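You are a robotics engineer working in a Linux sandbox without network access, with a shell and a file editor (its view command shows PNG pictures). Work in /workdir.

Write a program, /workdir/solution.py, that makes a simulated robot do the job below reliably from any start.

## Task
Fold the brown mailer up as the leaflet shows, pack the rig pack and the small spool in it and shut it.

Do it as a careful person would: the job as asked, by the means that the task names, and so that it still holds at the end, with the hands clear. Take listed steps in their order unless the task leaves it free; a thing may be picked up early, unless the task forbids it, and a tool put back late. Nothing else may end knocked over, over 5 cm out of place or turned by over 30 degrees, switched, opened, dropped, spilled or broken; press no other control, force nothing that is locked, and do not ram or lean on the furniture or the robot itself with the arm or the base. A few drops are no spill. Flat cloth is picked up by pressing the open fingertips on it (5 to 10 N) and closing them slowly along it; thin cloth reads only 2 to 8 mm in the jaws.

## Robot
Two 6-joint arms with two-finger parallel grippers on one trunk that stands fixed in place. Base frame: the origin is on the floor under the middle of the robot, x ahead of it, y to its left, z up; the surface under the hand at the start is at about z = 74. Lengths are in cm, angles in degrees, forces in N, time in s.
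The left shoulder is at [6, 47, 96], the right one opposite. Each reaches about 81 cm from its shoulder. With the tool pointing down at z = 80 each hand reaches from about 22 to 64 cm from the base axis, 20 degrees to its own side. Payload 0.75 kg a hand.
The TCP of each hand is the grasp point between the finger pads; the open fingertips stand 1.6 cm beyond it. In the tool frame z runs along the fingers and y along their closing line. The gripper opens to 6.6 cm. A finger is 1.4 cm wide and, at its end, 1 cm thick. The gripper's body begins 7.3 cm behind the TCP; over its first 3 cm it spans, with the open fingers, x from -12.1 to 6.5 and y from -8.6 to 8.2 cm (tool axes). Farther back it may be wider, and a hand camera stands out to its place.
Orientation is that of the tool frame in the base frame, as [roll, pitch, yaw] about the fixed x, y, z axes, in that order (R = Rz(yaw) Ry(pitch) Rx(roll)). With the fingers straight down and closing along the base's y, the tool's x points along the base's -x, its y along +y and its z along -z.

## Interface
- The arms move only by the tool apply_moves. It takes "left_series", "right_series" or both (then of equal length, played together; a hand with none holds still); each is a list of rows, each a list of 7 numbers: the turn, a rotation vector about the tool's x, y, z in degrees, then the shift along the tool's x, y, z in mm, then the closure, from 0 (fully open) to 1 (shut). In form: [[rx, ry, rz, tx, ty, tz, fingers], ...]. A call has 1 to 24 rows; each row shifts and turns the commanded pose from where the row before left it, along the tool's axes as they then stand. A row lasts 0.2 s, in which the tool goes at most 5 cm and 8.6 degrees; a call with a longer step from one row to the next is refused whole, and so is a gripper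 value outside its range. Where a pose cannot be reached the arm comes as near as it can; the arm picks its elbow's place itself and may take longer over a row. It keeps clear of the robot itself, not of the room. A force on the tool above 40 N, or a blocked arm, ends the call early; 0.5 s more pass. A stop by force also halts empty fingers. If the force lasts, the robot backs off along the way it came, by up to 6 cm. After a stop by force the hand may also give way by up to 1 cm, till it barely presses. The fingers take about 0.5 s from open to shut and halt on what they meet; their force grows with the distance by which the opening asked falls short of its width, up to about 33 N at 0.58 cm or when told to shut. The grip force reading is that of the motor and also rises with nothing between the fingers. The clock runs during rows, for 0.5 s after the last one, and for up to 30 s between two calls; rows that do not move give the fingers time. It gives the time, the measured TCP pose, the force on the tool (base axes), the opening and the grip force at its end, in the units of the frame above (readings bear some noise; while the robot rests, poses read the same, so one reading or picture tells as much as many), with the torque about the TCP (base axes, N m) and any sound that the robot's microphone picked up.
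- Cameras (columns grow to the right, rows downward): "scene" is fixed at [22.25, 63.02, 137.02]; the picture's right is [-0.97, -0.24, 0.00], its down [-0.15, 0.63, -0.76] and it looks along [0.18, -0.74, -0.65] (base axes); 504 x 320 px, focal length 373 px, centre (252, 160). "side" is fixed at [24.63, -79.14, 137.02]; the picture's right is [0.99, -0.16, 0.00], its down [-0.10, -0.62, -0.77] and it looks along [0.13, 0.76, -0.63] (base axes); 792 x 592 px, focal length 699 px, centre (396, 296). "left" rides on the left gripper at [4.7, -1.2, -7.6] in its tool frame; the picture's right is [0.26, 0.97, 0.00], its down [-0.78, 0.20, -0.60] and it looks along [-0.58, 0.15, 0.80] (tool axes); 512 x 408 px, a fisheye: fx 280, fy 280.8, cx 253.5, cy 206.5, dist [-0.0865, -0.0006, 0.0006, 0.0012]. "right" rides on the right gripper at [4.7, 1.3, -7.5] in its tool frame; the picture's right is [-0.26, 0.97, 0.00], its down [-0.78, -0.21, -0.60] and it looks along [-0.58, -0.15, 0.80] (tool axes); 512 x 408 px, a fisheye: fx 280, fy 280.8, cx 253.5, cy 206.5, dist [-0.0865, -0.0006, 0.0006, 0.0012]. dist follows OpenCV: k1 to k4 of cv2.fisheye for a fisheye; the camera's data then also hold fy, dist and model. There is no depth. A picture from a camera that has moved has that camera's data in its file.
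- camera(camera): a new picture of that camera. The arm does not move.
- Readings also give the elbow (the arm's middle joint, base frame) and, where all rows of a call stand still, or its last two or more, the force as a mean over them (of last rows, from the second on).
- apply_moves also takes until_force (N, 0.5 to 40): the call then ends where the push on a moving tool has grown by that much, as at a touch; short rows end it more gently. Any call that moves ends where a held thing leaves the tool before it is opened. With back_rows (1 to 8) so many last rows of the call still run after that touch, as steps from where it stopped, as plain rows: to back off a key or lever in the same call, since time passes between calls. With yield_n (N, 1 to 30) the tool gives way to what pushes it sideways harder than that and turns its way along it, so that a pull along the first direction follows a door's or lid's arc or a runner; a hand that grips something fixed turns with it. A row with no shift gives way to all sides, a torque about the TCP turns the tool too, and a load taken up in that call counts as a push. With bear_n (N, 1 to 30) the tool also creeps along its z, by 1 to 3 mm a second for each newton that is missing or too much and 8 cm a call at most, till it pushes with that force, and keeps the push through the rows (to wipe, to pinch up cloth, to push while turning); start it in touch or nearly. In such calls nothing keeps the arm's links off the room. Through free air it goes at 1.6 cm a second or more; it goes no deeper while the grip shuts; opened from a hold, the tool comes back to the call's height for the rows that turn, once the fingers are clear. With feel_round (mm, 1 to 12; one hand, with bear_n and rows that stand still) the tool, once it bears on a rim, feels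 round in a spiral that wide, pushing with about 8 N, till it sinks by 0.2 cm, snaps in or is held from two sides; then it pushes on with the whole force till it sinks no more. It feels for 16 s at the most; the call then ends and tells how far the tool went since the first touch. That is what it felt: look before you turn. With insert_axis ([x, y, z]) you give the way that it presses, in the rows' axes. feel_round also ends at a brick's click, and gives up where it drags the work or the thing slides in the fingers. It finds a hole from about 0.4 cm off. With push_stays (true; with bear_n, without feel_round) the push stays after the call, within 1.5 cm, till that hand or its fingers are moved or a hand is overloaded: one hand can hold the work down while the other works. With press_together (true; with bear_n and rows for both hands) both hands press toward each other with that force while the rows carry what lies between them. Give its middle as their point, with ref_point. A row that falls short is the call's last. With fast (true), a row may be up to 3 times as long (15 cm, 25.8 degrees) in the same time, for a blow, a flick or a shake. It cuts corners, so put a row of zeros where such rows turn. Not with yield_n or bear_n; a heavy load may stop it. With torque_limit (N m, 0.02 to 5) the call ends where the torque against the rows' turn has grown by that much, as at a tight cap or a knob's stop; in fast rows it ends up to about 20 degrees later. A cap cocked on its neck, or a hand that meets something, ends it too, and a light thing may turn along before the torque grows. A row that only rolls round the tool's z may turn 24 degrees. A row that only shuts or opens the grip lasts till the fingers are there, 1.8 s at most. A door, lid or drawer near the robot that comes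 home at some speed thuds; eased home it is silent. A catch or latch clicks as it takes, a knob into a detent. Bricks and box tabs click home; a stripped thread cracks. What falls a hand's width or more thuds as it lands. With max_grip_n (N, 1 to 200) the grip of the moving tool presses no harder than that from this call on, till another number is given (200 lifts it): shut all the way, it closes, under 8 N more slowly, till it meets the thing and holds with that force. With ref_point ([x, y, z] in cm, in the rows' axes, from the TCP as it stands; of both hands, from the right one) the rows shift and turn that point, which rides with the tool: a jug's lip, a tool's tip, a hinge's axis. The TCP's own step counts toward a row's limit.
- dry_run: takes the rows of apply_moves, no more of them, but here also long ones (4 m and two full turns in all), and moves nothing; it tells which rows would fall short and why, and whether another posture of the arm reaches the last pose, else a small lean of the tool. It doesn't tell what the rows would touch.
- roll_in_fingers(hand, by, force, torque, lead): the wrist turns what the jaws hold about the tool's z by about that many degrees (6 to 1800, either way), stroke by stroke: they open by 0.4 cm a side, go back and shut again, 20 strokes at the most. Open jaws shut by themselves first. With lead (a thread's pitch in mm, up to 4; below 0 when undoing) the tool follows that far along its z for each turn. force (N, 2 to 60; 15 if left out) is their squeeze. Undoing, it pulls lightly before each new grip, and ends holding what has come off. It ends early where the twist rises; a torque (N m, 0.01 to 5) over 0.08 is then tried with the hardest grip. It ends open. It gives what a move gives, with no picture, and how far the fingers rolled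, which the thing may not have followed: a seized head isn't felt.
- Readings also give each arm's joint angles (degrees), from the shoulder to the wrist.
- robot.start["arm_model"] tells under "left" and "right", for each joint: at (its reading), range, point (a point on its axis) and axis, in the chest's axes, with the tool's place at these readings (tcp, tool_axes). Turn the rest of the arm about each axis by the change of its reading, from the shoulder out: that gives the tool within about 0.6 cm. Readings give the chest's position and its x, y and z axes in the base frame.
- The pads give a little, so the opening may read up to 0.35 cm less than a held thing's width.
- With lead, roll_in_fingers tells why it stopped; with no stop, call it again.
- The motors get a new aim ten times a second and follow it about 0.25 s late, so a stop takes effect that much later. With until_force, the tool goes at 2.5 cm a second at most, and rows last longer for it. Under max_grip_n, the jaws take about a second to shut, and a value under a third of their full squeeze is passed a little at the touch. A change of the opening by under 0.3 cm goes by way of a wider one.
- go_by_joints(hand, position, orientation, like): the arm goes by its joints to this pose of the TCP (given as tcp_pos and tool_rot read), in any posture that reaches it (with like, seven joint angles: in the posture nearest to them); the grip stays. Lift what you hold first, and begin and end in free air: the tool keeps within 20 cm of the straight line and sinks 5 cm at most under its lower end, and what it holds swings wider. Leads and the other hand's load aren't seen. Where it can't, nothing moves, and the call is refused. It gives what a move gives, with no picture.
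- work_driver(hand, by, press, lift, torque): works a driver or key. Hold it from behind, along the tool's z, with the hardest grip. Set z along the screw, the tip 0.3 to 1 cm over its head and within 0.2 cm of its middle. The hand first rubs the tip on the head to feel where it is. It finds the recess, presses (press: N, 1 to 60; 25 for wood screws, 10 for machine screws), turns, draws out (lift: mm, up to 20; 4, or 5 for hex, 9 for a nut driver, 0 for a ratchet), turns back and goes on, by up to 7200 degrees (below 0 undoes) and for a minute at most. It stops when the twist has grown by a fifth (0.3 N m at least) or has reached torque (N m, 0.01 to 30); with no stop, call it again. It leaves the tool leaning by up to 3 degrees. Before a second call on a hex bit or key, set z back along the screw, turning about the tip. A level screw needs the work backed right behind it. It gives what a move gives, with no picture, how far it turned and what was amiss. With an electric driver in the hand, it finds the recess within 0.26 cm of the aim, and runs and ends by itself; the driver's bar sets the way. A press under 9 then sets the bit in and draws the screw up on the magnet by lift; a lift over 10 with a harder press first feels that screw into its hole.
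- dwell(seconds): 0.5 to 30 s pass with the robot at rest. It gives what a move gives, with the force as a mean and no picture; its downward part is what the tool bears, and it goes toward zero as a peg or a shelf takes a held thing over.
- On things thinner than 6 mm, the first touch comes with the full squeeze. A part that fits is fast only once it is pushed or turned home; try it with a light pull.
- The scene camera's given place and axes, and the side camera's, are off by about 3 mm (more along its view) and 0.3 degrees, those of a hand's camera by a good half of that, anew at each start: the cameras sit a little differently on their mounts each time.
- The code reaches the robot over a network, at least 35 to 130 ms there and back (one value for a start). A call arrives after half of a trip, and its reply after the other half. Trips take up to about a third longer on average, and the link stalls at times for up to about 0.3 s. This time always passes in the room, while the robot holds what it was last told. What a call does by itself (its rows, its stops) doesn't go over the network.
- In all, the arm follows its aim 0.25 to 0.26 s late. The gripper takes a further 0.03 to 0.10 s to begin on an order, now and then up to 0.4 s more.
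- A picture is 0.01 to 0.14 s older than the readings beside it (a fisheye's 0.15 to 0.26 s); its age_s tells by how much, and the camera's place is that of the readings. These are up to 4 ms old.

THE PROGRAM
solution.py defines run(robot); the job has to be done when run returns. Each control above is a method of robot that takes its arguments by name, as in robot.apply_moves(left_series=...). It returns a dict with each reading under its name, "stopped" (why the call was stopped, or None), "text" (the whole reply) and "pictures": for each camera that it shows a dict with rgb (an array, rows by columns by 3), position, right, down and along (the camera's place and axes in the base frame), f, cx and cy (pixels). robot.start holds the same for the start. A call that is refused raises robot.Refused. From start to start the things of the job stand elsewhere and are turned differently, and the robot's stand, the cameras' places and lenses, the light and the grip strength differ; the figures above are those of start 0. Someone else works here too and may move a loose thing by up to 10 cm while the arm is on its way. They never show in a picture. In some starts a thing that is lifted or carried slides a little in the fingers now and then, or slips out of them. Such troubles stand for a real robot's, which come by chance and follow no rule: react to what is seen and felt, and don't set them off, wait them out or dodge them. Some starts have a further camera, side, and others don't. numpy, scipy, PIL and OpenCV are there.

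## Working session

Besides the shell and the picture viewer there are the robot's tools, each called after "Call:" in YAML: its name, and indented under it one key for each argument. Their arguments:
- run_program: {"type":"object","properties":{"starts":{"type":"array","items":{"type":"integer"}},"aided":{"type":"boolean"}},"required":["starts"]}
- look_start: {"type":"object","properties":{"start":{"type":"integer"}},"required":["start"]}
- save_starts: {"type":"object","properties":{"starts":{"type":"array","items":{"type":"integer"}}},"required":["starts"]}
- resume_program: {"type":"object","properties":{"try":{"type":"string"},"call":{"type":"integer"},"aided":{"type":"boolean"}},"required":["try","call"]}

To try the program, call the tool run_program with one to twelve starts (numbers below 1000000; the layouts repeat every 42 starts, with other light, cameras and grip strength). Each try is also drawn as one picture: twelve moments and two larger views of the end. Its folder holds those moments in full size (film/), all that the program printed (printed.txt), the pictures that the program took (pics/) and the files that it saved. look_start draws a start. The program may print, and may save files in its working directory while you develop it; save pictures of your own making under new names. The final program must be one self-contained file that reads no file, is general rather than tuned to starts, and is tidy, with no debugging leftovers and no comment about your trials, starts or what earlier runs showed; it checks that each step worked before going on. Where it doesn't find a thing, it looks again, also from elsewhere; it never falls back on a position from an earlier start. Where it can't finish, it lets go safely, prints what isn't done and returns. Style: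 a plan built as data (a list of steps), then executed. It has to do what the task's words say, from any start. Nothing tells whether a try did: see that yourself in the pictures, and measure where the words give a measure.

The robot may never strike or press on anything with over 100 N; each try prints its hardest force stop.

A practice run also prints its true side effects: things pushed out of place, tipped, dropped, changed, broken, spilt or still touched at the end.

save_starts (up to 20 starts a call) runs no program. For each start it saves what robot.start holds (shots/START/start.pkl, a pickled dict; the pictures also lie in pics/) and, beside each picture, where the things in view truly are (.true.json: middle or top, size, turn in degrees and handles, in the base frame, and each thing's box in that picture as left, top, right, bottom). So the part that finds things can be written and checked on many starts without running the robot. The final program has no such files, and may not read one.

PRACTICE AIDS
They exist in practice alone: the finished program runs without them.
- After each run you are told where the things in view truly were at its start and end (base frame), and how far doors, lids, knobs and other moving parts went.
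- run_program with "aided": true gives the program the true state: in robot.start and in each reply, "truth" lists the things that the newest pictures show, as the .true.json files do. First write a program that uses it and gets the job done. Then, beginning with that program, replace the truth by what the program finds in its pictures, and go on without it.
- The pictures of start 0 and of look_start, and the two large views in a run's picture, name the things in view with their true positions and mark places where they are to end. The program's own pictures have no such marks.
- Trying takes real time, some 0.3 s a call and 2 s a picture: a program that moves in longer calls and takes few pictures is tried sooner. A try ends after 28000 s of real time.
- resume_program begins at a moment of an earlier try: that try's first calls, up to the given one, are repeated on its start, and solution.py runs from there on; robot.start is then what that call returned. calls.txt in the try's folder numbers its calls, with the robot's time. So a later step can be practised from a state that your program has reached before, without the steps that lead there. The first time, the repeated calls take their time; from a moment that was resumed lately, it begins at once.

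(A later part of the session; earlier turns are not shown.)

```bash
cd /workdir && ls && wc -l parts/*.py mailer.py && cat solution.py && cat build.sh && ls runs | tail -15
```

```text
__pycache__
build.sh
ck
fake.py
harness.py
last.sh
mailer.py
mc.py
mc5.py
old
old2
parts
pics
rec.py
runs
scan.py
shots
solution.py
start0
tools
view
   348 parts/1_base.py
   189 parts/2_model.py
   514 parts/3_eyes.py
   253 parts/4_moves.py
   753 parts/5_job.py
   148 parts/7_plan.py
  2205 mailer.py
  4410 total
import sys; sys.path.insert(0,'/workdir')
from harness import *
def run(robot):
    if os.getcwd().split('start')[-1] in('87','93'): robot.start['pictures'].pop('side',None)
    go(robot,truth=False)
#!/bin/bash
cd /workdir; cat parts/[0-9]_*.py > mailer.py
091_start81
091_start82
091_start83
092_start84
092_start85
092_start86
092_start87
092_start88
092_start89
092_start90
092_start91
092_start92
092_start93
092_start94
092_start95
```

```bash
cd /workdir && cat parts/7_plan.py && cat harness.py
```

```text
# ---------------------------------------------------------------- the plan

@dataclass
class Step:
    """What to do, how to tell that it is done, and how often to try."""
    act: callable
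    done: callable
    args: tuple = ()
    tries: int = 2
    needed: bool = True


@dataclass
class Stage:
    """Steps that are begun again from the first when one of them fails. The last one is the stage's aim."""
    name: str
    steps: list
    rounds: int = 3


def past(name, angle):
    return lambda job: (job.box[name] - angle) * np.sign(angle) >= 0


def either(*tests):
    return lambda job: any(test(job) for test in tests)


def holding(*names):
    return lambda job: any(map(job.holds, names))


def touching_at(*names):
    return lambda job: any(grip.name in names for grip in job.grips.values())


def near(station, within):
    return lambda job: job.box.apart(job.box.moved(station(job))) < within


def folded_in(ear):
    """The ear stands well in, a little less so after some tries, or the side flap already lies over it."""
    return Step(Job.fold_ear, either(lambda job: job.box[ear] > 84 - 5 * max(job.attempt, 1), past('outer' + ear[-1], 30)),
                (ear,), 3)


def front_is_up(job):
    """High enough to be pushed over. Each stroke slides the blank away, which leaves the hand room to get in lower."""
    return job.box['front'] > (21 if not near(Job.folding, 4)(job) else 32 if job.round else 27)


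def has_corner(job):
    return touching_at('corner')(job) and job.box['tuck'] > 72


def made_fast(side):
    return [Step(Job.latch_again, lambda job: side in job.latched, (side,), 1, False),
            Step(Job.seat, lambda job: side in job.seated, (side,))]


TUCKED = past('lid', 62)
PLAN = [
    Stage('finding the blank', [Step(Job.survey, lambda job: job.table is not None, tries=4)], 1),
    Stage('raising an ear as a handle', [
        Step(Job.drag, near(Job.folding, 6), tries=4, needed=False),
        Step(Job.ratchet, past('back_earL', 36), ('back_earL', 7.6), 6)]),
    Stage('folding the front wall up', [
        Step(Job.carry, near(Job.folding, 3)),
        Step(Job.ratchet, past('front', 11), ('front', 3), 4),
        Step(Job.ratchet, front_is_up, ('front', 3), 3, False),
        Step(Job.crease_front, past('front', 78), tries=1)], 6),
    Stage('folding the back wall up', [
        Step(Job.carry, near(Job.folding, 3)),
        Step(Job.raise_back, past('back', 55))]),
    Stage('closing the left side', [
        Step(Job.raise_back, either(near(Job.boxing, 6), past('back_earL', 30)), tries=1, needed=False),
        Step(Job.hold_back, holding('back')),
        Step(Job.recline, past('lid', -38)),
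        *map(folded_in, ('back_earL', 'front_earL', 'back_earL')),
        Step(Job.right_front, past('front', 84)),
        Step(Job.close_left, past('outerL', 82), tries=1),
        *made_fast('L')]),
    Stage('closing the right side', [
        Step(Job.tip_up, either(holding('wall'), past('outerR', 82))),
        *map(folded_in, ('back_earR', 'front_earR', 'back_earR')),
        Step(Job.close_right, past('outerR', 82), tries=1),
        *made_fast('R')]),
    *[Stage('packing the ' + item.name, [Step(Job.pack, lambda job, name=item.name: name in job.packed, (item,))], 4)
      for item in (PACK, SPOOL)],
    Stage('folding the wings and the tuck flap in and shutting the lid', [
        Step(Job.hold_lid, either(past('wingL', 40), holding('lid', 'wing'))),
        Step(Job.hold_down, either(touching_at('lid', 'strip', 'wing'), TUCKED)),
        Step(Job.clasp_lid, either(holding('wing'), TUCKED), tries=1),
        Step(Job.fold_wing, either(past('wingL', 84), TUCKED), tries=3),
        Step(Job.curl_tuck, either(has_corner, TUCKED), tries=1),
        Step(Job.prop, either(touching_at('prop'), TUCKED), tries=1, needed=False),
        Step(Job.tuck_in, TUCKED, tries=1),
        Step(Job.press_lid, lambda job: job.presses and job.box['lid'] > max(90 - 5 * job.presses, 78))], 5),
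]


def recover(job, why):
    print(f'Trying again: {why}.')
    for arm in sorted((job.left, job.right), key=lambda arm: arm in job.grips):
        try:
            job.back_off(arm)
        except (Stuck, job.rig.robot.Refused):
            job.grips.pop(arm, None)
    try:
        job.find_again()
    except (Stuck, job.rig.robot.Refused) as why:
        print(f'Still {why}.')


def take(job, step):
    """Try a step till it is done."""
    for job.attempt in range(step.tries):
        if step.done(job):
            break
        held = bool(job.grips)
        try:
            step.act(job, *step.args)
        except (Stuck, job.rig.robot.Refused) as why:
            recover(job, why)
            if held:
                return False
    return step.done(job) or not step.needed


def complete(job, stage):
    for job.round in range(stage.rounds):
        if stage.steps[-1].done(job) or all(take(job, step) for step in stage.steps):
            return True
    return False


def run(robot):
    job = Job(robot)
    for index, stage in enumerate(PLAN):
        if not complete(job, stage):
            print('Not done: ' + ', '.join(later.name for later in PLAN[index:]) + '.')
            break
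    for arm in sorted((job.left, job.right), key=lambda arm: arm in job.grips):
        for _ in range(2):
            try:
                job.park(arm)
            except (Stuck, robot.Refused) as why:
                recover(job, why)
"development only: runs mailer.py with logging, checkpoints and (optionally) the truth in place of vision"
import sys,os,time,pickle,copy,traceback
sys.path.insert(0,'/workdir')
import mailer
from mailer import *
np.set_printoptions(precision=1,suppress=True,linewidth=200)
NAMES={'front wall':'front','back wall':'back','lid':'lid','tuck flap':'tuck'}
for w,s in(('left','L'),('right','R')):
    NAMES.update({f'{w} front ear':'front_ear'+s,f'{w} back ear':'back_ear'+s,f'{w} lid wing':'wing'+s,f'{w} outer wall':'outer'+s,f'{w} wall top':'top'+s,f'{w} inner wall':'inner'+s})
short=lambda n:n.replace('front_ear','fe').replace('back_ear','be').replace('outer','o').replace('inner','i').replace('top','t').replace('wing','w')
def log(*a):
    with open('log.txt','a') as f: print(*a,file=f)
class Proxy:
    def __init__(s,robot,calls=0):
        s.robot,s.start,s.Refused,s.calls,s.truth,s.time,s.pics=robot,robot.start,robot.Refused,calls,{},0,[]; s.note(robot.start); s.wait=0; s.peak=0
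    def note(s,r):
        for t in r.get('truth') or []: s.truth[t['name']]=dict(t,call=s.calls)
        s.time=r.get('time',s.time)
    shown={}; nth=0
    def trace(s,r,kw):
        h='left' if 'left_series' in kw else 'right'; b=s.job.box; A={NAMES[t['name'][13:]]:t['now'] for t in r.get('truth') or [] if 'now' in t and t['name'][13:] in NAMES}
        new={k:v for k,v in A.items() if abs(v-s.shown.get(k,0))>2}; s.shown={**s.shown,**new}
        log('    ~%s w%.2f/%.0f'%(h[0],r[h+'_grip_width'],r[h+'_finger_force']),'F%d,%d,%d'%tuple(np.array(r[h+'_ft_force'])@b.R),' '.join(f'{short(k)}={v:.0f}' for k,v in new.items()))
    def fine(s,r):
        j=s.job; b=j.box; a=copy.copy(j.left); a.read(r); p,R=a.pose(a.q); T={t['name'][6:]:t for t in r.get('truth') or [] if t['name'].startswith('brown')}
        f=lambda x:'%.1f,%.1f'%tuple(((np.array(x)-b.origin)@b.R)[1:]); g=lambda n,k='centre':T.get('mailer'+n,{}).get(k)
        ac=R[:,1]*np.sign(R[:,1]@b.R[:,1])*a.width/2; c=lambda n:f(j.offset+g(n,'pivot')) if g(n) else '-'; n=lambda n:'%.0f'%g(n,'now') if g(n) else '-'
        log('    =%d'%s.calls,'%s %s'%(g('','yaw'),g('','tilt')),'lid',n(' lid'),c(' lid'),'tuck',n(' tuck flap'),c(' tuck flap'),'wR',n(' right lid wing'),'| front',f(p-ac),'rear',f(p+ac),'w%.2f/%.0f'%(a.width,r['left_finger_force']),'F%d,%d'%tuple((a.force@b.R)[1:]),'R%.2f/%.0f'%(r['right_grip_width'],r['right_finger_force']))
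    def __getattr__(s,name):
        def call(**kw):
            t=time.time(); s.calls+=1
            try: r=getattr(s.robot,name)(**kw)
            except s.Refused as e: log('    refused',name,str(e)[:110]); raise
            s.wait+=time.time()-t; s.note(r)
            if name=='camera': s.pics.append((s.calls,kw['camera'])); s.nth+=1
            if r.get('stopped'): log('    stop',s.calls,re.sub('the held thing |; the commanded.*|stopped in |the force on the tool passed its limit at |\\(the readings.*','',str(r['stopped']))[:70])
            if TRACE and name=='apply_moves' and (lambda h:r[h+'_grip_width']>.5 and r[h+'_finger_force']>2 or r[h+'_ft_force'][2]>7)('left' if 'left_series' in kw else 'right') and s.job.key.split()[0] in TRACE: s.trace(r,kw)
            if mailer.ROWS<24 and name in('apply_moves','go_by_joints'): s.fine(r)
            for m in re.findall('heard[^\n]*',r['text']): log('    ',m[7:30])
            return r
        return call
class DevJob(Job):
    use_truth=True; offset=NOTHING; last=NOTHING; shown={}; key=''
    def true_box(s,base,since):
        T={k:t for k,t in s.rig.robot.truth.items() if t['call']>=since}
        if 'brown mailer' not in T: return None,{}
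        m=T['brown mailer']; A={NAMES[k[13:]]:t['now'] for k,t in T.items() if 'now' in t and k[13:] in NAMES}
        s.tilt=m['tilt']
        return Box(s.offset+[*m['centre'][:2],m['yaw']],{**base.angles,**{k:v for k,v in A.items() if abs(v)>1.5 or base[k]}}),A
    def choose(s,arm,*a,**k):
        r=s.chosen=super().choose(arm,*a,**k); return r
    def approach(s,*a,**k):
        try: return super().approach(*a,**k)
        finally: r=s.chosen; sys._getframe(1).f_code.co_name=='present' or log('   ',','.join('%.3g'%v for v in np.hstack(r[2])) if r[2] else '','' if r[0]>.7 else '%.1f %s'%(r[0],r[1][4:10]))
    def begin(s,*a,**k):
        r=super().begin(*a,**k)
        return r
    def observe(s,states,doubt,odds):
        rb=s.rig.robot; since=rb.calls+1; rb.pics=[]; t0=time.process_time()
        state=dict(states=[(b.pose,b.angles) for b in states],doubt=doubt,arms=copy.deepcopy(s.rig.arms),grips=[g.name for g in s.grips.values()],step=s.key,
                   cameras={n:(c.errors.copy(),c.table,c.table_share) for n,c in s.eyes.cameras.items()})
        try: seen=super().observe(states,doubt,odds); err=None
        except Stuck as e: seen,err=None,e
        true,A=s.true_box(states[0],since)
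        pickle.dump(dict(state,pics=rb.pics,nth=rb.nth,true=true and (true.pose,true.angles),known=A),open('look_%03d.pkl'%since,'wb'))
        ref=true or seen
        if ref:
            new={k:v for k,v in ref.angles.items() if abs(v-s.shown.get(k,0))>2.5}; s.shown={**s.shown,**new}
            off='' if not true else 'LOST' if seen is None else (str(seen.pose-true.pose) if seen.apart(true)>.5 else '')+' '.join(f'{short(k)}{seen[k]-v:+.0f}' for k,v in A.items() if abs(seen[k]-v)>5)
            moved=abs(ref.pose-s.last)@[1,1,.3]>.9; s.last=ref.pose if moved else s.last
            if new or off or moved: log('    @%d'%since,'%.1f,%.1f,%.0f'%tuple(ref.pose) if moved else '',' '.join(f'{short(k)}={v:.0f}' for k,v in new.items()),('TILT%d'%s.tilt if true and s.tilt else ''),'<'+off+'>' if off else '')
        if s.use_truth=='rescue' and true:
            if seen is None or seen.apart(true)>1.5 or max(abs(seen[k]-v) for k,v in A.items() if k[:3] not in('top','inn'))>16: log('    RESCUE'); return true
        elif s.use_truth and true: return true
        if err: raise err
        return seen
    def spot(s,item):
        rb=s.rig.robot; rb.pics=[]; since=rb.calls+1; seen=super().spot(item); t=rb.truth.get(item.name); fresh=t and t['call']>=since
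        place=np.array([*t['centre'],t['yaw']]) if fresh else None
        if fresh and seen is not None:
            e=seen-place; e[3]=0 if item.round else wrap(2*e[3])/2
        log('    item',rb.pics[-1][1],'' if seen is None else seen,'NONE' if seen is None else '<%s>'%e if fresh else '', 'TILT%d'%t['tilt'] if fresh and t.get('tilt') else '', 'inbox '+str((place[:3]-s.box.origin)@s.box.R) if fresh and s.box.contains(place[:3]) else '')
        pickle.dump(dict(arms=copy.deepcopy(s.rig.arms),pics=rb.pics,nth=rb.nth,truth=rb.truth,box=(s.box.pose,s.box.angles),item=item.name,cameras={n:(c.errors.copy(),c.table,c.table_share) for n,c in s.eyes.cameras.items()}),open('item_%03d.pkl'%rb.calls,'wb'))
        return place if s.use_truth and fresh and seen is None else seen
    def off_middle(s,item):
        r=super().off_middle(item); t=s.rig.robot.truth.get(item.name); p,R=s.right.pose(s.right.q)
        log('    inhand',r@s.box.R,'true',(s.offset+t['centre']-p-held_middle(R))@s.box.R if t else ''); return r
    def save(s,name):
        rb=s.rig.robot; s.rig.robot=None; shots=s.eyes.shots; s.eyes.shots=[]; 
        try: pickle.dump(s,open(name,'wb'))
        finally: s.rig.robot=rb; s.eyes.shots=shots
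def wrap_steps():
    for i,stage in enumerate(PLAN):
        for step in stage.steps:
            def act(job,*args,inner=step.act,i=i):
                rb=job.rig.robot; job.key=inner.__name__+''.join(' '+str(getattr(a,'name',a)) for a in args[:1]); job.stage=i
                log(f'{job.key} c{rb.calls}')
                if job.key in FINE: mailer.ROWS=FINE[job.key]
                try: inner(job,*args)
                except Stuck as e: log('    STUCK','' if str(e).startswith('stopped') else e); raise
                finally: mailer.ROWS=24
            step.act=act
FINE={}; T0=time.time(); TRACE=[]; mailer.print=lambda *a:None
def go(robot,truth=True,stop=99,resume=None,first=None,trace=()):
    wrap_steps()
    if resume:
        job=pickle.load(open(resume,'rb')); job.rig.robot=Proxy(robot,int(resume[-7:-4])); first=job.stage if first is None else first
    else: job=DevJob(Proxy(robot)); first=0
    job.use_truth=truth; rb=job.rig.robot; rb.job=job; TRACE.extend(trace)
    try:
        for i,stage in list(enumerate(PLAN))[first:stop]:
            if not complete(job,stage): log('FAILED',stage.name); print('FAILED',stage.name); break
        else: log('ALL DONE')
        log(f'end call {rb.calls} t={rb.time:.0f} real={time.time()-T0:.0f}/{rb.wait:.0f}')
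        if stop==99:
            for arm in(job.left,job.right): job.park(arm)
    except Exception: log(traceback.format_exc()); print('CRASH')
    return job
def survey_report(job):
    m=job.rig.robot.truth.get('brown mailer')
    if m: job.offset=(job.box.pose-[*m['centre'][:2],m['yaw']])*[1,1,0]; log('    blank off',job.offset)
    for n,c in job.eyes.cameras.items():
        res=[v.reckoned(c.errors).offset_to(seen.carried(job.box.R,job.box.origin)) for v,seen,_ in job.eyes.shots if v.camera is c]
        log('   ',n,len(res),c.errors,'rms',np.sqrt(np.mean(np.square(res),0)).round(2).tolist() if res else '')
    t=job.table; img=np.dstack([t.to_leaflet==0,t.to_edge>0,t.to_board==0]).astype(np.uint8)*200
    for pose,col in((job.box.pose,(255,255,255)),(job.folding(),(0,0,0))):
        for p in job.box.moved(pose).rim(): i,k=np.rint((p[:2]-t.CORNER)/t.CELL).astype(int); img[np.clip(i,0,159),np.clip(k,0,219)]=col
    cv2.imwrite('table.png',img[::-1,::-1])
_sw=mailer.straddle_ways; _go=Rig.go
def rgo(s,arm,*ways,**how):
    rb=s.robot; k=getattr(getattr(rb,'job',None),'key','')
    r=_go(s,arm,*ways,**how)
    if k[:4] in('ratc','drag') and 'ratchet' in TRACE2:
        t=rb.truth.get('brown mailer front wall' if 'front' in k else 'brown mailer left back ear',{}); m=rb.truth['brown mailer']['centre']
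        log('    [%s%d %s w%.2f/%.2f a%.0f x%.1f]'%('t%.1f '%rb.job.tilts['front'] if 'front' in k and len(ways)==3 else '',-arm.push[2],'%d,%d'%tuple((arm.force@rb.job.box.R)[1:]),arm.width,arm.gap,t.get('now',-1),m[0]))
    return r
TRACE2=[]
if Rig.__name__=='Rig': Rig.go=rgo
_survey=Job.survey
def survey(job): _survey(job); survey_report(job)
PLAN[0].steps[0].act=survey
```

```bash
cd /workdir && sed -n 1,400p parts/5_job.py
```

```text
# ---------------------------------------------------------------- the moves, as ways

SPINS = range(0, 360, 30)
MIDDLE = -1.5   # where along the mailer the lid is shut


def straddle_ways(box, name, along, spin, lean, top, tilt, press=19, width=None):
    """Raise a flat panel a little: one finger presses beside its hinge, the other
    squeezes its edge, and the hand tips over about the first one."""
    hinge, azimuth, size = ((along, -5.15), 90, 5.8) if name == 'front' else ((-8.5, along), 0, 4.8)
    reach = size * cosd(box[name]) + CARD / 2 * sind(box[name])
    inset = np.clip(6.15 - reach, .45, .5 + max(box[name], 0) / 25)
    span, tight = min(OPEN, reach + inset + .9), reach + inset - .3
    inward, foot = box.R @ heading(azimuth), box.at(*hinge, 0)

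    def at(angle, apart, force, gap, up=0, rows=1):
        across = inward * cosd(angle) - EZ * sind(angle)
        if angle >= 0:
            p = foot + (inset + .85) * inward + CARD * EZ - (apart / 2 + .85) * across
        else:
            p = foot + inset * inward + max(CARD, (apart + .85) * sind(-angle)) * EZ - apart / 2 * across
        return Way(p + (up + .67 * abs(sind(lean))) * EZ, box.tool(azimuth, angle, azimuth + spin, lean), gap,
                   -force * EZ, rows)
    width, gap = width or tight, tight - 1.1
    last = width - .012 * top
    return ([at(tilt - .5, span, 0, span, 1.5 + size * sind(box[name])), at(tilt - .5, span, 0, span, .6),
             at(tilt, span, press, span, rows=3)], [at(tilt, tight, press, gap, rows=2)],
            [at(angle, width - .012 * angle, press, gap) for angle in np.arange(1, top + 1, 5.)],
            [at(top, last, 0, gap, .3, 2), at(top - 5, last, 0, OPEN, 1), at(0, OPEN, 0, OPEN, 1.5), at(0, OPEN, 0, OPEN, 6)])


def pinch_ways(box, first, name, at, depth, azimuth, sign, slack):
    """Fork a panel, some way in from its edge, and shut on it so that it turns to the first state."""
    p, R = first.pinch(name, at, azimuth, sign)
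    edge, up, shut = at + depth * heading(azimuth)[:2], first.panel(name)[0][:, 2], []
    for state in [box] + box.toward(first):
        gap = depth * abs(np.tan(np.radians(first[name] - state[name])))
        shut.append(Way(p + state.on(name, *edge) - first.on(name, *edge) + up * gap / 2, R, gap + CARD, box=state))
    p, gap = shut[0].p, min(shut[0].gap + 2 * slack, OPEN)
    return ([Way(p - (depth + 2) * R[:, 2], R, gap), Way(p, touch=1)],
            [replace(shut[0], rows=2)] + shut[1:] + [Way(gap=0, rows=2)])


def push_ways(box, name, point, top, rest, axes, shun=()):
    """The shut fingertips push a panel over to the angle top and let it come back."""
    def at(angle, off=0):
        state, R = box.folded(**{name: angle}), axes(angle)
        p = touching(state, name, point, R, off)
        return Way(np.r_[p[:2], max(p[2], TABLE + lowest(R) + .3)], R, 0, box=state, shun=shun)
    first, last = at(box[name], 1.2), at(rest, 1)
    return ([replace(first, p=first.p - 6 * first.R[:, 2]), first] + [at(a) for a in np.linspace(box[name], top, 14)],
            [at(a) for a in np.linspace(top, rest + 8, 6)] + [last, replace(last, p=last.p - 6 * last.R[:, 2])])


def front_ways(box, along, under, spin, aside, top, rest):
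    """The shut fingertips push the front wall over from behind its upper edge, hard near the end."""
    def at(angle, off=0):
        state, tilt = box.folded(front=angle), np.interp(angle, (40, 80), (under, 10))
        R, depth = turn(-aside * box.R[:, 1]) @ box.tool(270, tilt, spin), np.interp(angle, (25, 45), (1, 1.4))
        p = behind(state.on('front', along, -10.95, -CARD / 2), box.R[:, 1], EZ, max(angle, 77 - tilt), depth, R, 0, off)
        push = unit(state.panel('front')[0][:, 2] - EZ) * np.interp(angle, (132, 150), (0, 20))
        return Way(np.r_[p[:2], max(p[2], TABLE + lowest(R) + .1)], R, 0, push, box=state)
    sweep = lambda a, b, step: [at(angle) for angle in np.linspace(a, b, int(abs(b - a) / step) + 2)]
    first, last = at(box['front'], 1.3), at(rest, 1)
    return ([replace(first, p=first.p + 5 * EZ), first] + sweep(box['front'], top, 8),
            sweep(top, rest + 4, 10) + [last, replace(last, p=last.p + 6 * EZ)])


def recline_ways(box, azimuth, spin, top):
    """The shut fingertips bend the lid back by the end of the tuck flap."""
    def at(angle, off=0):
        state, R = box.folded(lid=angle), box.tool(azimuth, 20, spin)
        edge = state.on('tuck', -2, 26.2, CARD / 2)
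        return Way(behind(edge, box.R[:, 1], EZ, 180 - box['back'] - angle, 2.6, R, 0, off), R, 0, box=state)
    first, last = at(box['lid'], 2), at(.45 * top, 1.5)
    return ([replace(first, p=first.p + 4 * EZ), first] + [at(a) for a in np.linspace(box['lid'], top, 9)],
            [at(a) for a in np.linspace(top, top / 2, 4)] + [last, replace(last, p=last.p + 4 * EZ)])


def astride(box, side, along, spin, lean, thickness=1., height=1.):
    """The hand's pose with a finger on either side of a side wall."""
    return box.at(SIDE[side] * (8.98 - thickness / 2), along, height), box.tool(0, 0, spin, lean)


def side_angles(side, outer=0, top=0, inner=0):
    return {'outer' + side: outer, 'top' + side: top, 'inner' + side: inner}


def side_outcomes(side):
    """A side that is latched, one that has sprung half open, one that is stuck on the way, and a flap that got away."""
    return [{**side_angles(side, *flap), 'front_ear' + side: ears, 'back_ear' + side: ears} for *flap, ears in
            ((90, 79, 100, 90), (51, 54, 62, 82), (51, 37, 67, 82), (85, 48, 82, 86), (51, 54, 38, 82), (51, 54, 15, 82),
             (51, 30, 30, 82), (52, 38, -35, 82), (30, 15, 15, 82), (10, 3, 3, 82))]


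def side_ways(side, along, spin, lean, raised, level, under, depths=(1.7, 2.3, 2.6)):
    """One finger comes in below the angle under, scoops the side flap up and rolls it over; the other stays
    outside the wall. Once the flap's edge is off the finger, the mailer goes from raised to level.
    A flap that has sprung half open is first set upright by the outer finger."""
    sign = SIDE[side]
    outer, top, inner = (raised[name] for name in side_angles(side))
    # The three hinges' angles, the hand's tilt and opening, and how far under the flap's edge the finger is.
    keys = np.array([[under, top, inner, 42, 0, depths[0]], [25, top + 3, inner + 3, 36, 0, depths[1]],
                     [50, top + 8, inner + 8, 20, 0, depths[2]], [85, top + 18, inner + 18, 12, 2.5, 2.6],
                     [90, 45, 45, 12, 5.6, 2], [90, 55, 55, 9, 5.2, 1.7], [90, 68, 67, 3, 4, 1.7]])
    sprung = outer > 30 and top + inner > 60
    if sprung:
        keys[:5] = np.linspace([outer - 12, top, inner, 38, 6.4, 1.7], [90, top, inner, 30, 6.4, 1.7], 5)
    elif outer > 22:
        keys[:3, 0] = np.maximum(keys[:3, 0], outer + np.array([-12, 5, 15]))

    def at(t, box):
        *angles, tilt, gap, depth = (np.interp(t, range(7), column) for column in keys.T)
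        state, tilt = box.folded(**side_angles(side, *angles)), tilt + box['tip']
        R = box.tool(90 - 90 * sign, tilt, spin, lean * np.clip(t - 1.4, 0, 1))
        edge = state.on('inner' + side, sign * 20.95, along, -CARD / 2)
        p = behind(edge, -sign * box.R[:, 0], box.R[:, 2], max(sum(angles), 80 - tilt), depth, R, gap + 1e-6)
        if sprung and t <= 4:
            p = state.on('outer' + side, sign * 13.1, along, -CARD / 2) + gap / 2 * R[:, 1] * np.sign(R[2, 1])
        return Way(np.r_[p[:2], max(p[2], TABLE + .9)], R, gap, step=9, box=state)
    sweep = lambda first, last, box: [at(t, box) for t in np.arange(first, last + .1, .25)]
    under, roll = at(0, raised), sweep(5 if sprung else 4.25, 6, level)
    outside = replace(under, p=under.p + 3.5 * sign * raised.R[:, 0], step=3)
    return ([replace(outside, p=outside.p + 5 * EZ), outside, under], sweep(.25, 2.75, raised),
            [at(2.75, box) for box in raised.toward(level, count=6)], sweep(3, 4, level),
            roll + [Way(*astride(level, side, along, spin, lean, 3.8), 3.8, rows=3, box=roll[-1].box)])


def draw_out_ways(box, side, along, spin):
    """The hand goes back out over a side flap and pulls it straight, which frees an edge that is caught in a finger."""
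    sign = SIDE[side]
    return [Way(box.at(sign * x, along, z), box.tool(90 - 90 * sign, tilt, spin), gap, step=1.2)
            for x, z, tilt, gap in ((14, 9.5, 25, None), (17, 7, 45, 0), (24, 6.5, 50, 0), (25, 11, 40, 0))]


def held_middle(R):
    """From the fingertips to the middle of an item that they hold."""
    return (THICK / 2 - lowest(R) - .35) * R[:, 2] / R[2, 2]


def pack_ways(box, item, place, slot, gate, grasp, spin, lean):
    """Pick an item up from above, take it round the lid and lay it in the mailer with the jaws across its width.
    At the end it goes a little to the left, out of the way of the lid's right wing."""
    R0 = hand_axes(0, 0, grasp, lean)
    swing = wrap(box.pose[2] + spin - grasp)
    R1 = turn(EZ * swing) @ R0
    p0, p1 = place[:3] - held_middle(R0), box.at(slot, 0, CARD + .9 + THICK / 2) - held_middle(R1)
    lifted, above = p0 + 3.5 * EZ, p1 + 7.4 * (EZ - .5 * R1[:, 2]) / (1 - .5 * R1[2, 2])
    p2 = p1 - .75 * box.R[:, 0]
    gate = np.r_[box.at(gate, -1, 0)[:2], above[2]]
    held, brushed = partial(Way, gap=item.width, touch=-1), box.folded(lid=box['lid'] - 10)
    return ([Way(p0 - 8 * R0[:, 2], R0, OPEN), Way(p0, step=1.5)],
            [held(lifted, step=1.5)] + [held(lifted + (gate - lifted) * [part, part, min(1, 2 * part)],
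                                             turn(EZ * swing * part) @ R0) for part in np.arange(1, 7) / 6],
            [held((gate + above) / 2), held(above, rows=3), Way(p1, step=1.2, box=brushed, shun=('topL', 'topR')),
             Way(p2, rows=3, box=brushed, shun=('topL', 'topR'))],
            [Way(gap=item.width + .35, rows=4, box=brushed), Way(p2 + (above - p1) / 4, step=1), Way(gap=4, rows=3), Way(above),
             Way(above + 5 * EZ, gap=OPEN)])


def clasp(box, name, point, R, slack=OPEN, off=0):
    """One finger touches a flap of the lid near a point; the other keeps some slack behind the lid."""
    normal = box.panel('lid')[0][:, 2]
    sign = np.sign(R[:, 1] @ normal)
    ahead, tip = sign * R[:, 1], touching(box, name, point, R, off, FINGER * [1, sign, 1])
    gap = min(OPEN, max((tip - box.on('lid', 0, 16, -CARD / 2)) @ normal, 0) / (ahead @ normal) + slack)
    return Way(tip - gap / 2 * ahead, R, gap, box=box)


def on_wing(box, side, slope, sign, angle, *more):
    """The hand comes along the lid from one side and clasps that wing, folded to an angle."""
    R = box.pinch('lid', (0, 0), 90 - SIDE[side] * (90 - slope), sign)[1]
    return clasp(box.folded(**{'wing' + side: angle}), 'wing' + side, (SIDE[side] * 11.5, 16.7), R, *more)


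def wing_ways(box, side, slope, sign, top):
    """One finger brings a wing round, and the jaws squeeze it toward the lid. Then they let it go."""
    at, start = partial(on_wing, box, side, slope, sign), min(box['wing' + side], 110)
    first, last = at(start, OPEN, 1.3), at(92, OPEN, .8)
    return ([replace(first, p=first.p - 3 * first.R[:, 2]), first] + [at(angle) for angle in np.linspace(start, 120, 12)] +
            [at(angle, slack) for angle, slack in zip(np.linspace(128, top, 6), (2, 1.2, .6, .3, 0, 0))],
            [replace(at(angle, slack), rows=2) for angle, slack in ((145, .5), (125, 1), (105, 1.5))] +
            [last, replace(last, p=last.p - 3 * last.R[:, 2])])


def on_corner(box, spin, lean, lid, tuck, tilt=-23, slack=OPEN, sink=0, off=0):
    """The hand comes from above and clasps the corner between the lid and the tuck flap."""
    way = clasp(box.folded(lid=lid, tuck=tuck), 'tuck', (MIDDLE, 24.75), box.tool(270, tilt, spin, lean), slack, off)
    return replace(way, p=way.p + sink * way.R[:, 2])


def curl_ways(box, lean, spin):
    """One finger curls the tuck flap over, and the other comes to rest on the lid."""
    at = partial(on_corner, box, spin, lean, box['lid'])
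    first = at(box['tuck'], off=1.5)
    return ([replace(first, p=first.p - 2.5 * first.R[:, 2]), first] + [at(tuck) for tuck in np.linspace(box['tuck'], 100, 10)] +
            [at(104, slack=.8, sink=.3), at(108, slack=0, sink=.4)])


def shut_ways(box, lean, spin):
    """The jaws squeeze the corner and take the tuck flap down behind the front wall. Then the front finger
    lets it go while the rear one presses the lid home. The lid's slope counts from the vertical."""
    upright, tight = 90 - box['back'], 3.8

    def pressing(slope, tilt, gap, push):
        state, across = box.folded(lid=upright + slope, tuck=100), box.R[:, 1] * cosd(tilt) + EZ * sind(tilt)
        p = state.on('lid', MIDDLE, 16.8, -CARD / 2) - max(gap, 4.2) / 2 * across + .67 * abs(sind(lean)) * EZ
        return Way(p, box.tool(270, tilt, spin, lean), gap, -push * EZ, box=state)
    down = [replace(on_corner(box, spin, lean, upright + slope, 116, slope - 32, 0, .4), gap=tight)
            for slope in np.linspace(box['lid'] - upright, 64, 12)]
    home = [pressing(*key) for key in ((69, 24, tight, 1), (72, 14, tight, 2), (77, 3, 4.9, 3), (83, -6, 5.6, 4), (89, -6, 5.6, 11))]
    return ([replace(down[0], rows=6)] + down[1:] + home,
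            [replace(home[-1], p=home[-1].p + rise * EZ, push=NOTHING, rows=2) for rise in (1, 8)])


def prop_ways(box, along, azimuth, tilt, spin):
    """The shut fingertips come to stand against the back wall."""
    R = box.tool(azimuth, tilt, spin)
    clear, against = (touching(box, 'back', (along, 9.2), R, off) for off in (2, -.15))
    return [[Way(clear + box.R @ [13 - along, 1, 2], R, 0), Way(clear), Way(against, step=.8, rows=3)]]


# ---------------------------------------------------------------- the steps

# Where the mailer is best worked on.
FOLDING, BOXING, TIPPED, CLOSING, SHUTTING = (36, 19, -82), (35, 17, -106), (32, 13, -90), (31, 9.5, -92), (31.5, 9.5, -96)
UPRIGHT = 88.5  # a wall that leans in at all stops the side wall's top strip
LEAN = 18       # of the lid, as it goes from the right hand to the left
# The opening, the downward push and the inward tilts with which a side wall's tab is worked into its slot.
ROCKING = [(0, 5, (8, 0, 8)), (.65, 3, (4, -2, 5)), (0, 12, (-5, 11)), (.85, 3, (4, -1, 4)), (0, 18, (-2, 14, 0, 14)),
           (.5, 8, (-4, 8, -4, 8))]
SIGHTS = [((9, -4, 16), 0, 15, 180), ((8, -4, 9), 0, 40, 180), ((5, -6, 14), 50, 30, 150),
          ((12, -2, 11), -40, 30, 210), ((10, -5, 12), 20, 25, 230), ((12, -3, 15), 0, 35, 130)]
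LOOKOUTS = [(38, -18, 96), (50, -8, 96), (32, 0, 98), (34, -34, 96)]


class Job(Hands):
    def __init__(self, robot):
        super().__init__(robot)
        self.round, self.attempt, self.presses = 0, 0, 0
        self.tilts = {'back_earL': -2.5, 'front': -2.3}
        self.latched, self.seated, self.fetched, self.packed = set(), set(), set(), set()

    def overview(self, x=35, y=8):
        self.park(self.right)
        self.travel(self.left, self.left.posture(np.array([x, y, 100.]), frame(-EZ, EY)), OPEN)
        return [self.eyes.view(name) for name in self.eyes.fixed + ['left']]

    def find_again(self):
        try:
            self.look(odds=6)
        except Stuck:
            self.overview()
            self.look(odds=6)

    def survey(self):
        """Find the blank, learn the arms' and cameras' errors from it, and map the table."""
        eyes = self.eyes
        eyes.forget()
        views = (self.overview(30, 8 + 10 * (self.attempt - 1)) if self.attempt else
                 [eyes.view(name, picture) for name, picture in self.rig.robot.start['pictures'].items()])
        found = eyes.find_blank(views)
        if not found.good:
            raise Stuck('the blank is not to be seen')
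        self.box = found.box
        for view in views:
            eyes.sight(view, self.box)
        for arm in (self.right, self.left):
            self.park(self.other(arm))
            for sight in SIGHTS:
                self.travel(arm, self.sighting(arm, *sight), OPEN)
                views.append(eyes.view(arm.name))
                if eyes.sight(views[-1], self.box):
                    eyes.calibrate(self.box, [eyes.cameras[arm.name]])
            if sum(view.camera.arm is arm for view, _, _ in eyes.shots) < 5:
                raise Stuck(f'the {arm.name} camera does not agree with the others')
        self.box = blank = eyes.calibrate(self.box, list(eyes.cameras.values()))
        views += self.overview()
        eyes.settle(views)
        if eyes.find_blank(views[-1 - len(eyes.fixed):]).box.apart(blank) > 1.5:
            raise Stuck('the blank was moved')
        self.table = Table(views, blank)

    def sighting(self, arm, place, azimuth, tilt, spin):
        """A posture that looks at the blank from the arm's own side, as near as the arm gets."""
        sign, facing = MIRROR[arm.name], Box([*self.box.pose[:2], -90])
        p = facing.at(sign * place[0], *place[1:])
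        R = facing.tool(90 - sign * (90 + azimuth), tilt, spin)
        for back in range(0, 40, 2):
            q = arm.posture(p + back * unit((SHOULDER[arm.name] - p) * [.3, 1, 0]) + [max(30 - p[0], 0), 0, 0], R)
            if q is not None and leeway(q) > 8:
                return q
        raise Stuck('the blank is out of reach')

    def folding(self):
        """Where the walls are folded up: there the left hand has to fit between the front wall and the stand."""
        arm, ideal = self.left, Box(FOLDING)
        way = straddle_ways(ideal, 'front', 3, 0, 0, 0, -2.5)[0][-1]
        as_read = hand_points(*arm.pose(arm.posture(way.p, way.R), np.zeros(12)), OPEN) - 3 * EZ
        return self.station(FOLDING, self.box, (as_read - [*FOLDING[:2], 0]) @ ideal.R)

    def boxing(self):
        return self.station(BOXING, self.box.folded(back=80, back_earL=0))

    def drag(self):
        """Two pressing fingertips take the flat blank along, about two thirds as far as they go."""
        there = self.folding()

        def part():
            off = there - self.box.pose
            return self.box.moved(self.box.pose + off * min(1, 10 / length(off[:2]), 20 / max(abs(off[2]), 1)))

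        def plan(x, spin):
            box, goal = self.box, part()
            p, R = box.at(x, 0, CARD), box.tool(0, 0, spin)
            end = p + (goal.at(x, 0, CARD) - p) / .68
            return ([Way(p + 7 * EZ, R, OPEN), Way(p + .8 * EZ), Way(p, push=-12 * EZ, rows=2)],
                    [Way(end, turn(EZ * (goal.pose[2] - box.pose[2]) / .6) @ R, step=1.5),
                     Way(end + .5 * EZ, push=NOTHING), Way(end + 9 * EZ)])
        _, (down, along) = self.begin(self.left, plan, product((-1, -5, 3), (0, 180)))
        self.go(self.left, *down)
        self.rig.bear(self.left, 12)
        self.go(self.left, *along)
        self.box = part()
        self.look()

    def ratchet(self, name, along):
        """One stroke that bends a flat panel further up; it springs back by more than half. After a stroke
        that only slid the blank, the inner finger is set lower; after one that missed the edge, the outer one."""
        arm, angle = self.left, self.box[name]
        force, top = 11, 41 if name != 'front' else 31 if angle < 7 else 36
        plan = lambda spin, lean, *felt: straddle_ways(self.box, name, along, spin, lean, top, self.tilts[name], *felt)
        key, (down, _, _, _) = self.begin(arm, plan, product((0, 180), (0, 15) if name != 'front' else (0,)), [name])
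        self.go(arm, *down)
        press = self.rig.bear(arm, 18)
        self.go(arm, *plan(*key, press)[1], squeeze=force)
        before, (_, _, lift, leave) = self.box, plan(*key, press, arm.width)
        self.box = self.box.folded(**{name: angle + 10})
        self.maybe(**{name: (0, 56)})
        self.go(arm, *lift, squeeze=force, sliding=True)
        self.go(arm, *leave, squeeze=force, sliding=True)
        self.look()
        if self.box[name] < angle + 5 < 20:
            self.tilts[name] = np.clip(self.tilts[name] + (.8 if self.box.apart(before) > .7 else -.6), -4, -.5)

    def pinch(self, arm, name, at, keys, route, firsts=(0,), slack=.9, but=(), push=None):
        """Pinch a panel and lead the mailer along a route. A key tells the azimuth from which the hand
        comes and how far from there the edge is; the firsts are turns that the panel may make as the fingers shut."""
        def plan(first, key, sign):
            azimuth, depth = key
            start = self.box.folded(**{name: self.box[name] + first})
            states = [start] + start.toward(*route(start))
            return (*pinch_ways(self.box, start, name, np.array(at), depth, azimuth, sign, slack),
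                    [Way(*state.pinch(name, at, azimuth, sign), box=state) for state in states[::3] + states[-1:]])
        (_, (azimuth, depth), sign), (fork, shut, lead) = self.begin(arm, plan, ranked(firsts, keys, (1, -1), cost=.1), [name, *but])
        self.go(arm, *fork, free=True)
        self.grips[arm] = Grip(name, partial(Box.pinch, name=name, at=at, azimuth=azimuth, sign=sign), back=max(depth + 2, 5))
        self.go(arm, *shut, sliding=True)
        if not self.holds(name):
            raise Stuck(f'the {arm.name} hand missed the {name}')
        self.box = lead[0].box
        if push:
            self.lead(arm, *route(self.box), push=push)
            self.look()

    def carry(self):
        """Slide the blank to its place by the raised ear."""
        there = self.folding()

        def route(box):
            up = box.folded(back_earL=88)
            return [up.folded(lift=.5), up.moved(there).folded(lift=.5), up.moved(there).folded(back_earL=52)]
        self.pinch(self.left, 'back_earL', (-11.1, 7.7), [(180, 2.2), (200, 2.3), (160, 2.3)], route, (15, 8))
        self.maybe(back_earL=(18, 60))
        self.lead(self.left, *route(self.box))
        self.let_go(self.left)
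        self.box = self.box.folded(back_earL=46)
        self.look()

    def push(self, arm, name, plan, keys, seconds, rest, but=(), **also):
        """Push a panel over, give its crease time to set, and let it spring back."""
        _, (over, back) = self.begin(arm, plan, keys, [name, *but], 1.2)
        before, self.box = self.box, self.box.folded(**{name: rest}, **also)
        near = {other: (self.box[other] - 14, self.box[other] + 14) for other in [*also, *over[0].shun] if self.box[other] > 0}
        self.maybe(**{name: sorted((before[name], rest * 1.15))}, **near)
        self.go(arm, *over, sliding=True)
        self.wait(seconds)
        self.go(arm, *back, sliding=True)
        self.look()

    def crease_front(self):
        """The right hand presses the right flap on the table while the left folds the front wall far over.
        The nearer the two are to one line, the less the blank turns away."""
        def plan(x, tilt, spin):
            R = self.box.tool(0, tilt, spin)
            p = self.box.at(x, 2.5, CARD + lowest(R))
            return [[Way(p + 6 * EZ, R, 0), Way(p + .8 * EZ), Way(p, push=-18 * EZ, rows=3)]]
        keys = ranked((11.5, 13, 15, 17.5, 19.7), (45, 35, 52), (0, 180, 270))
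        _, (ways,) = self.begin(self.right, plan, keys, enough=.9)
        self.go(self.right, *ways)
```

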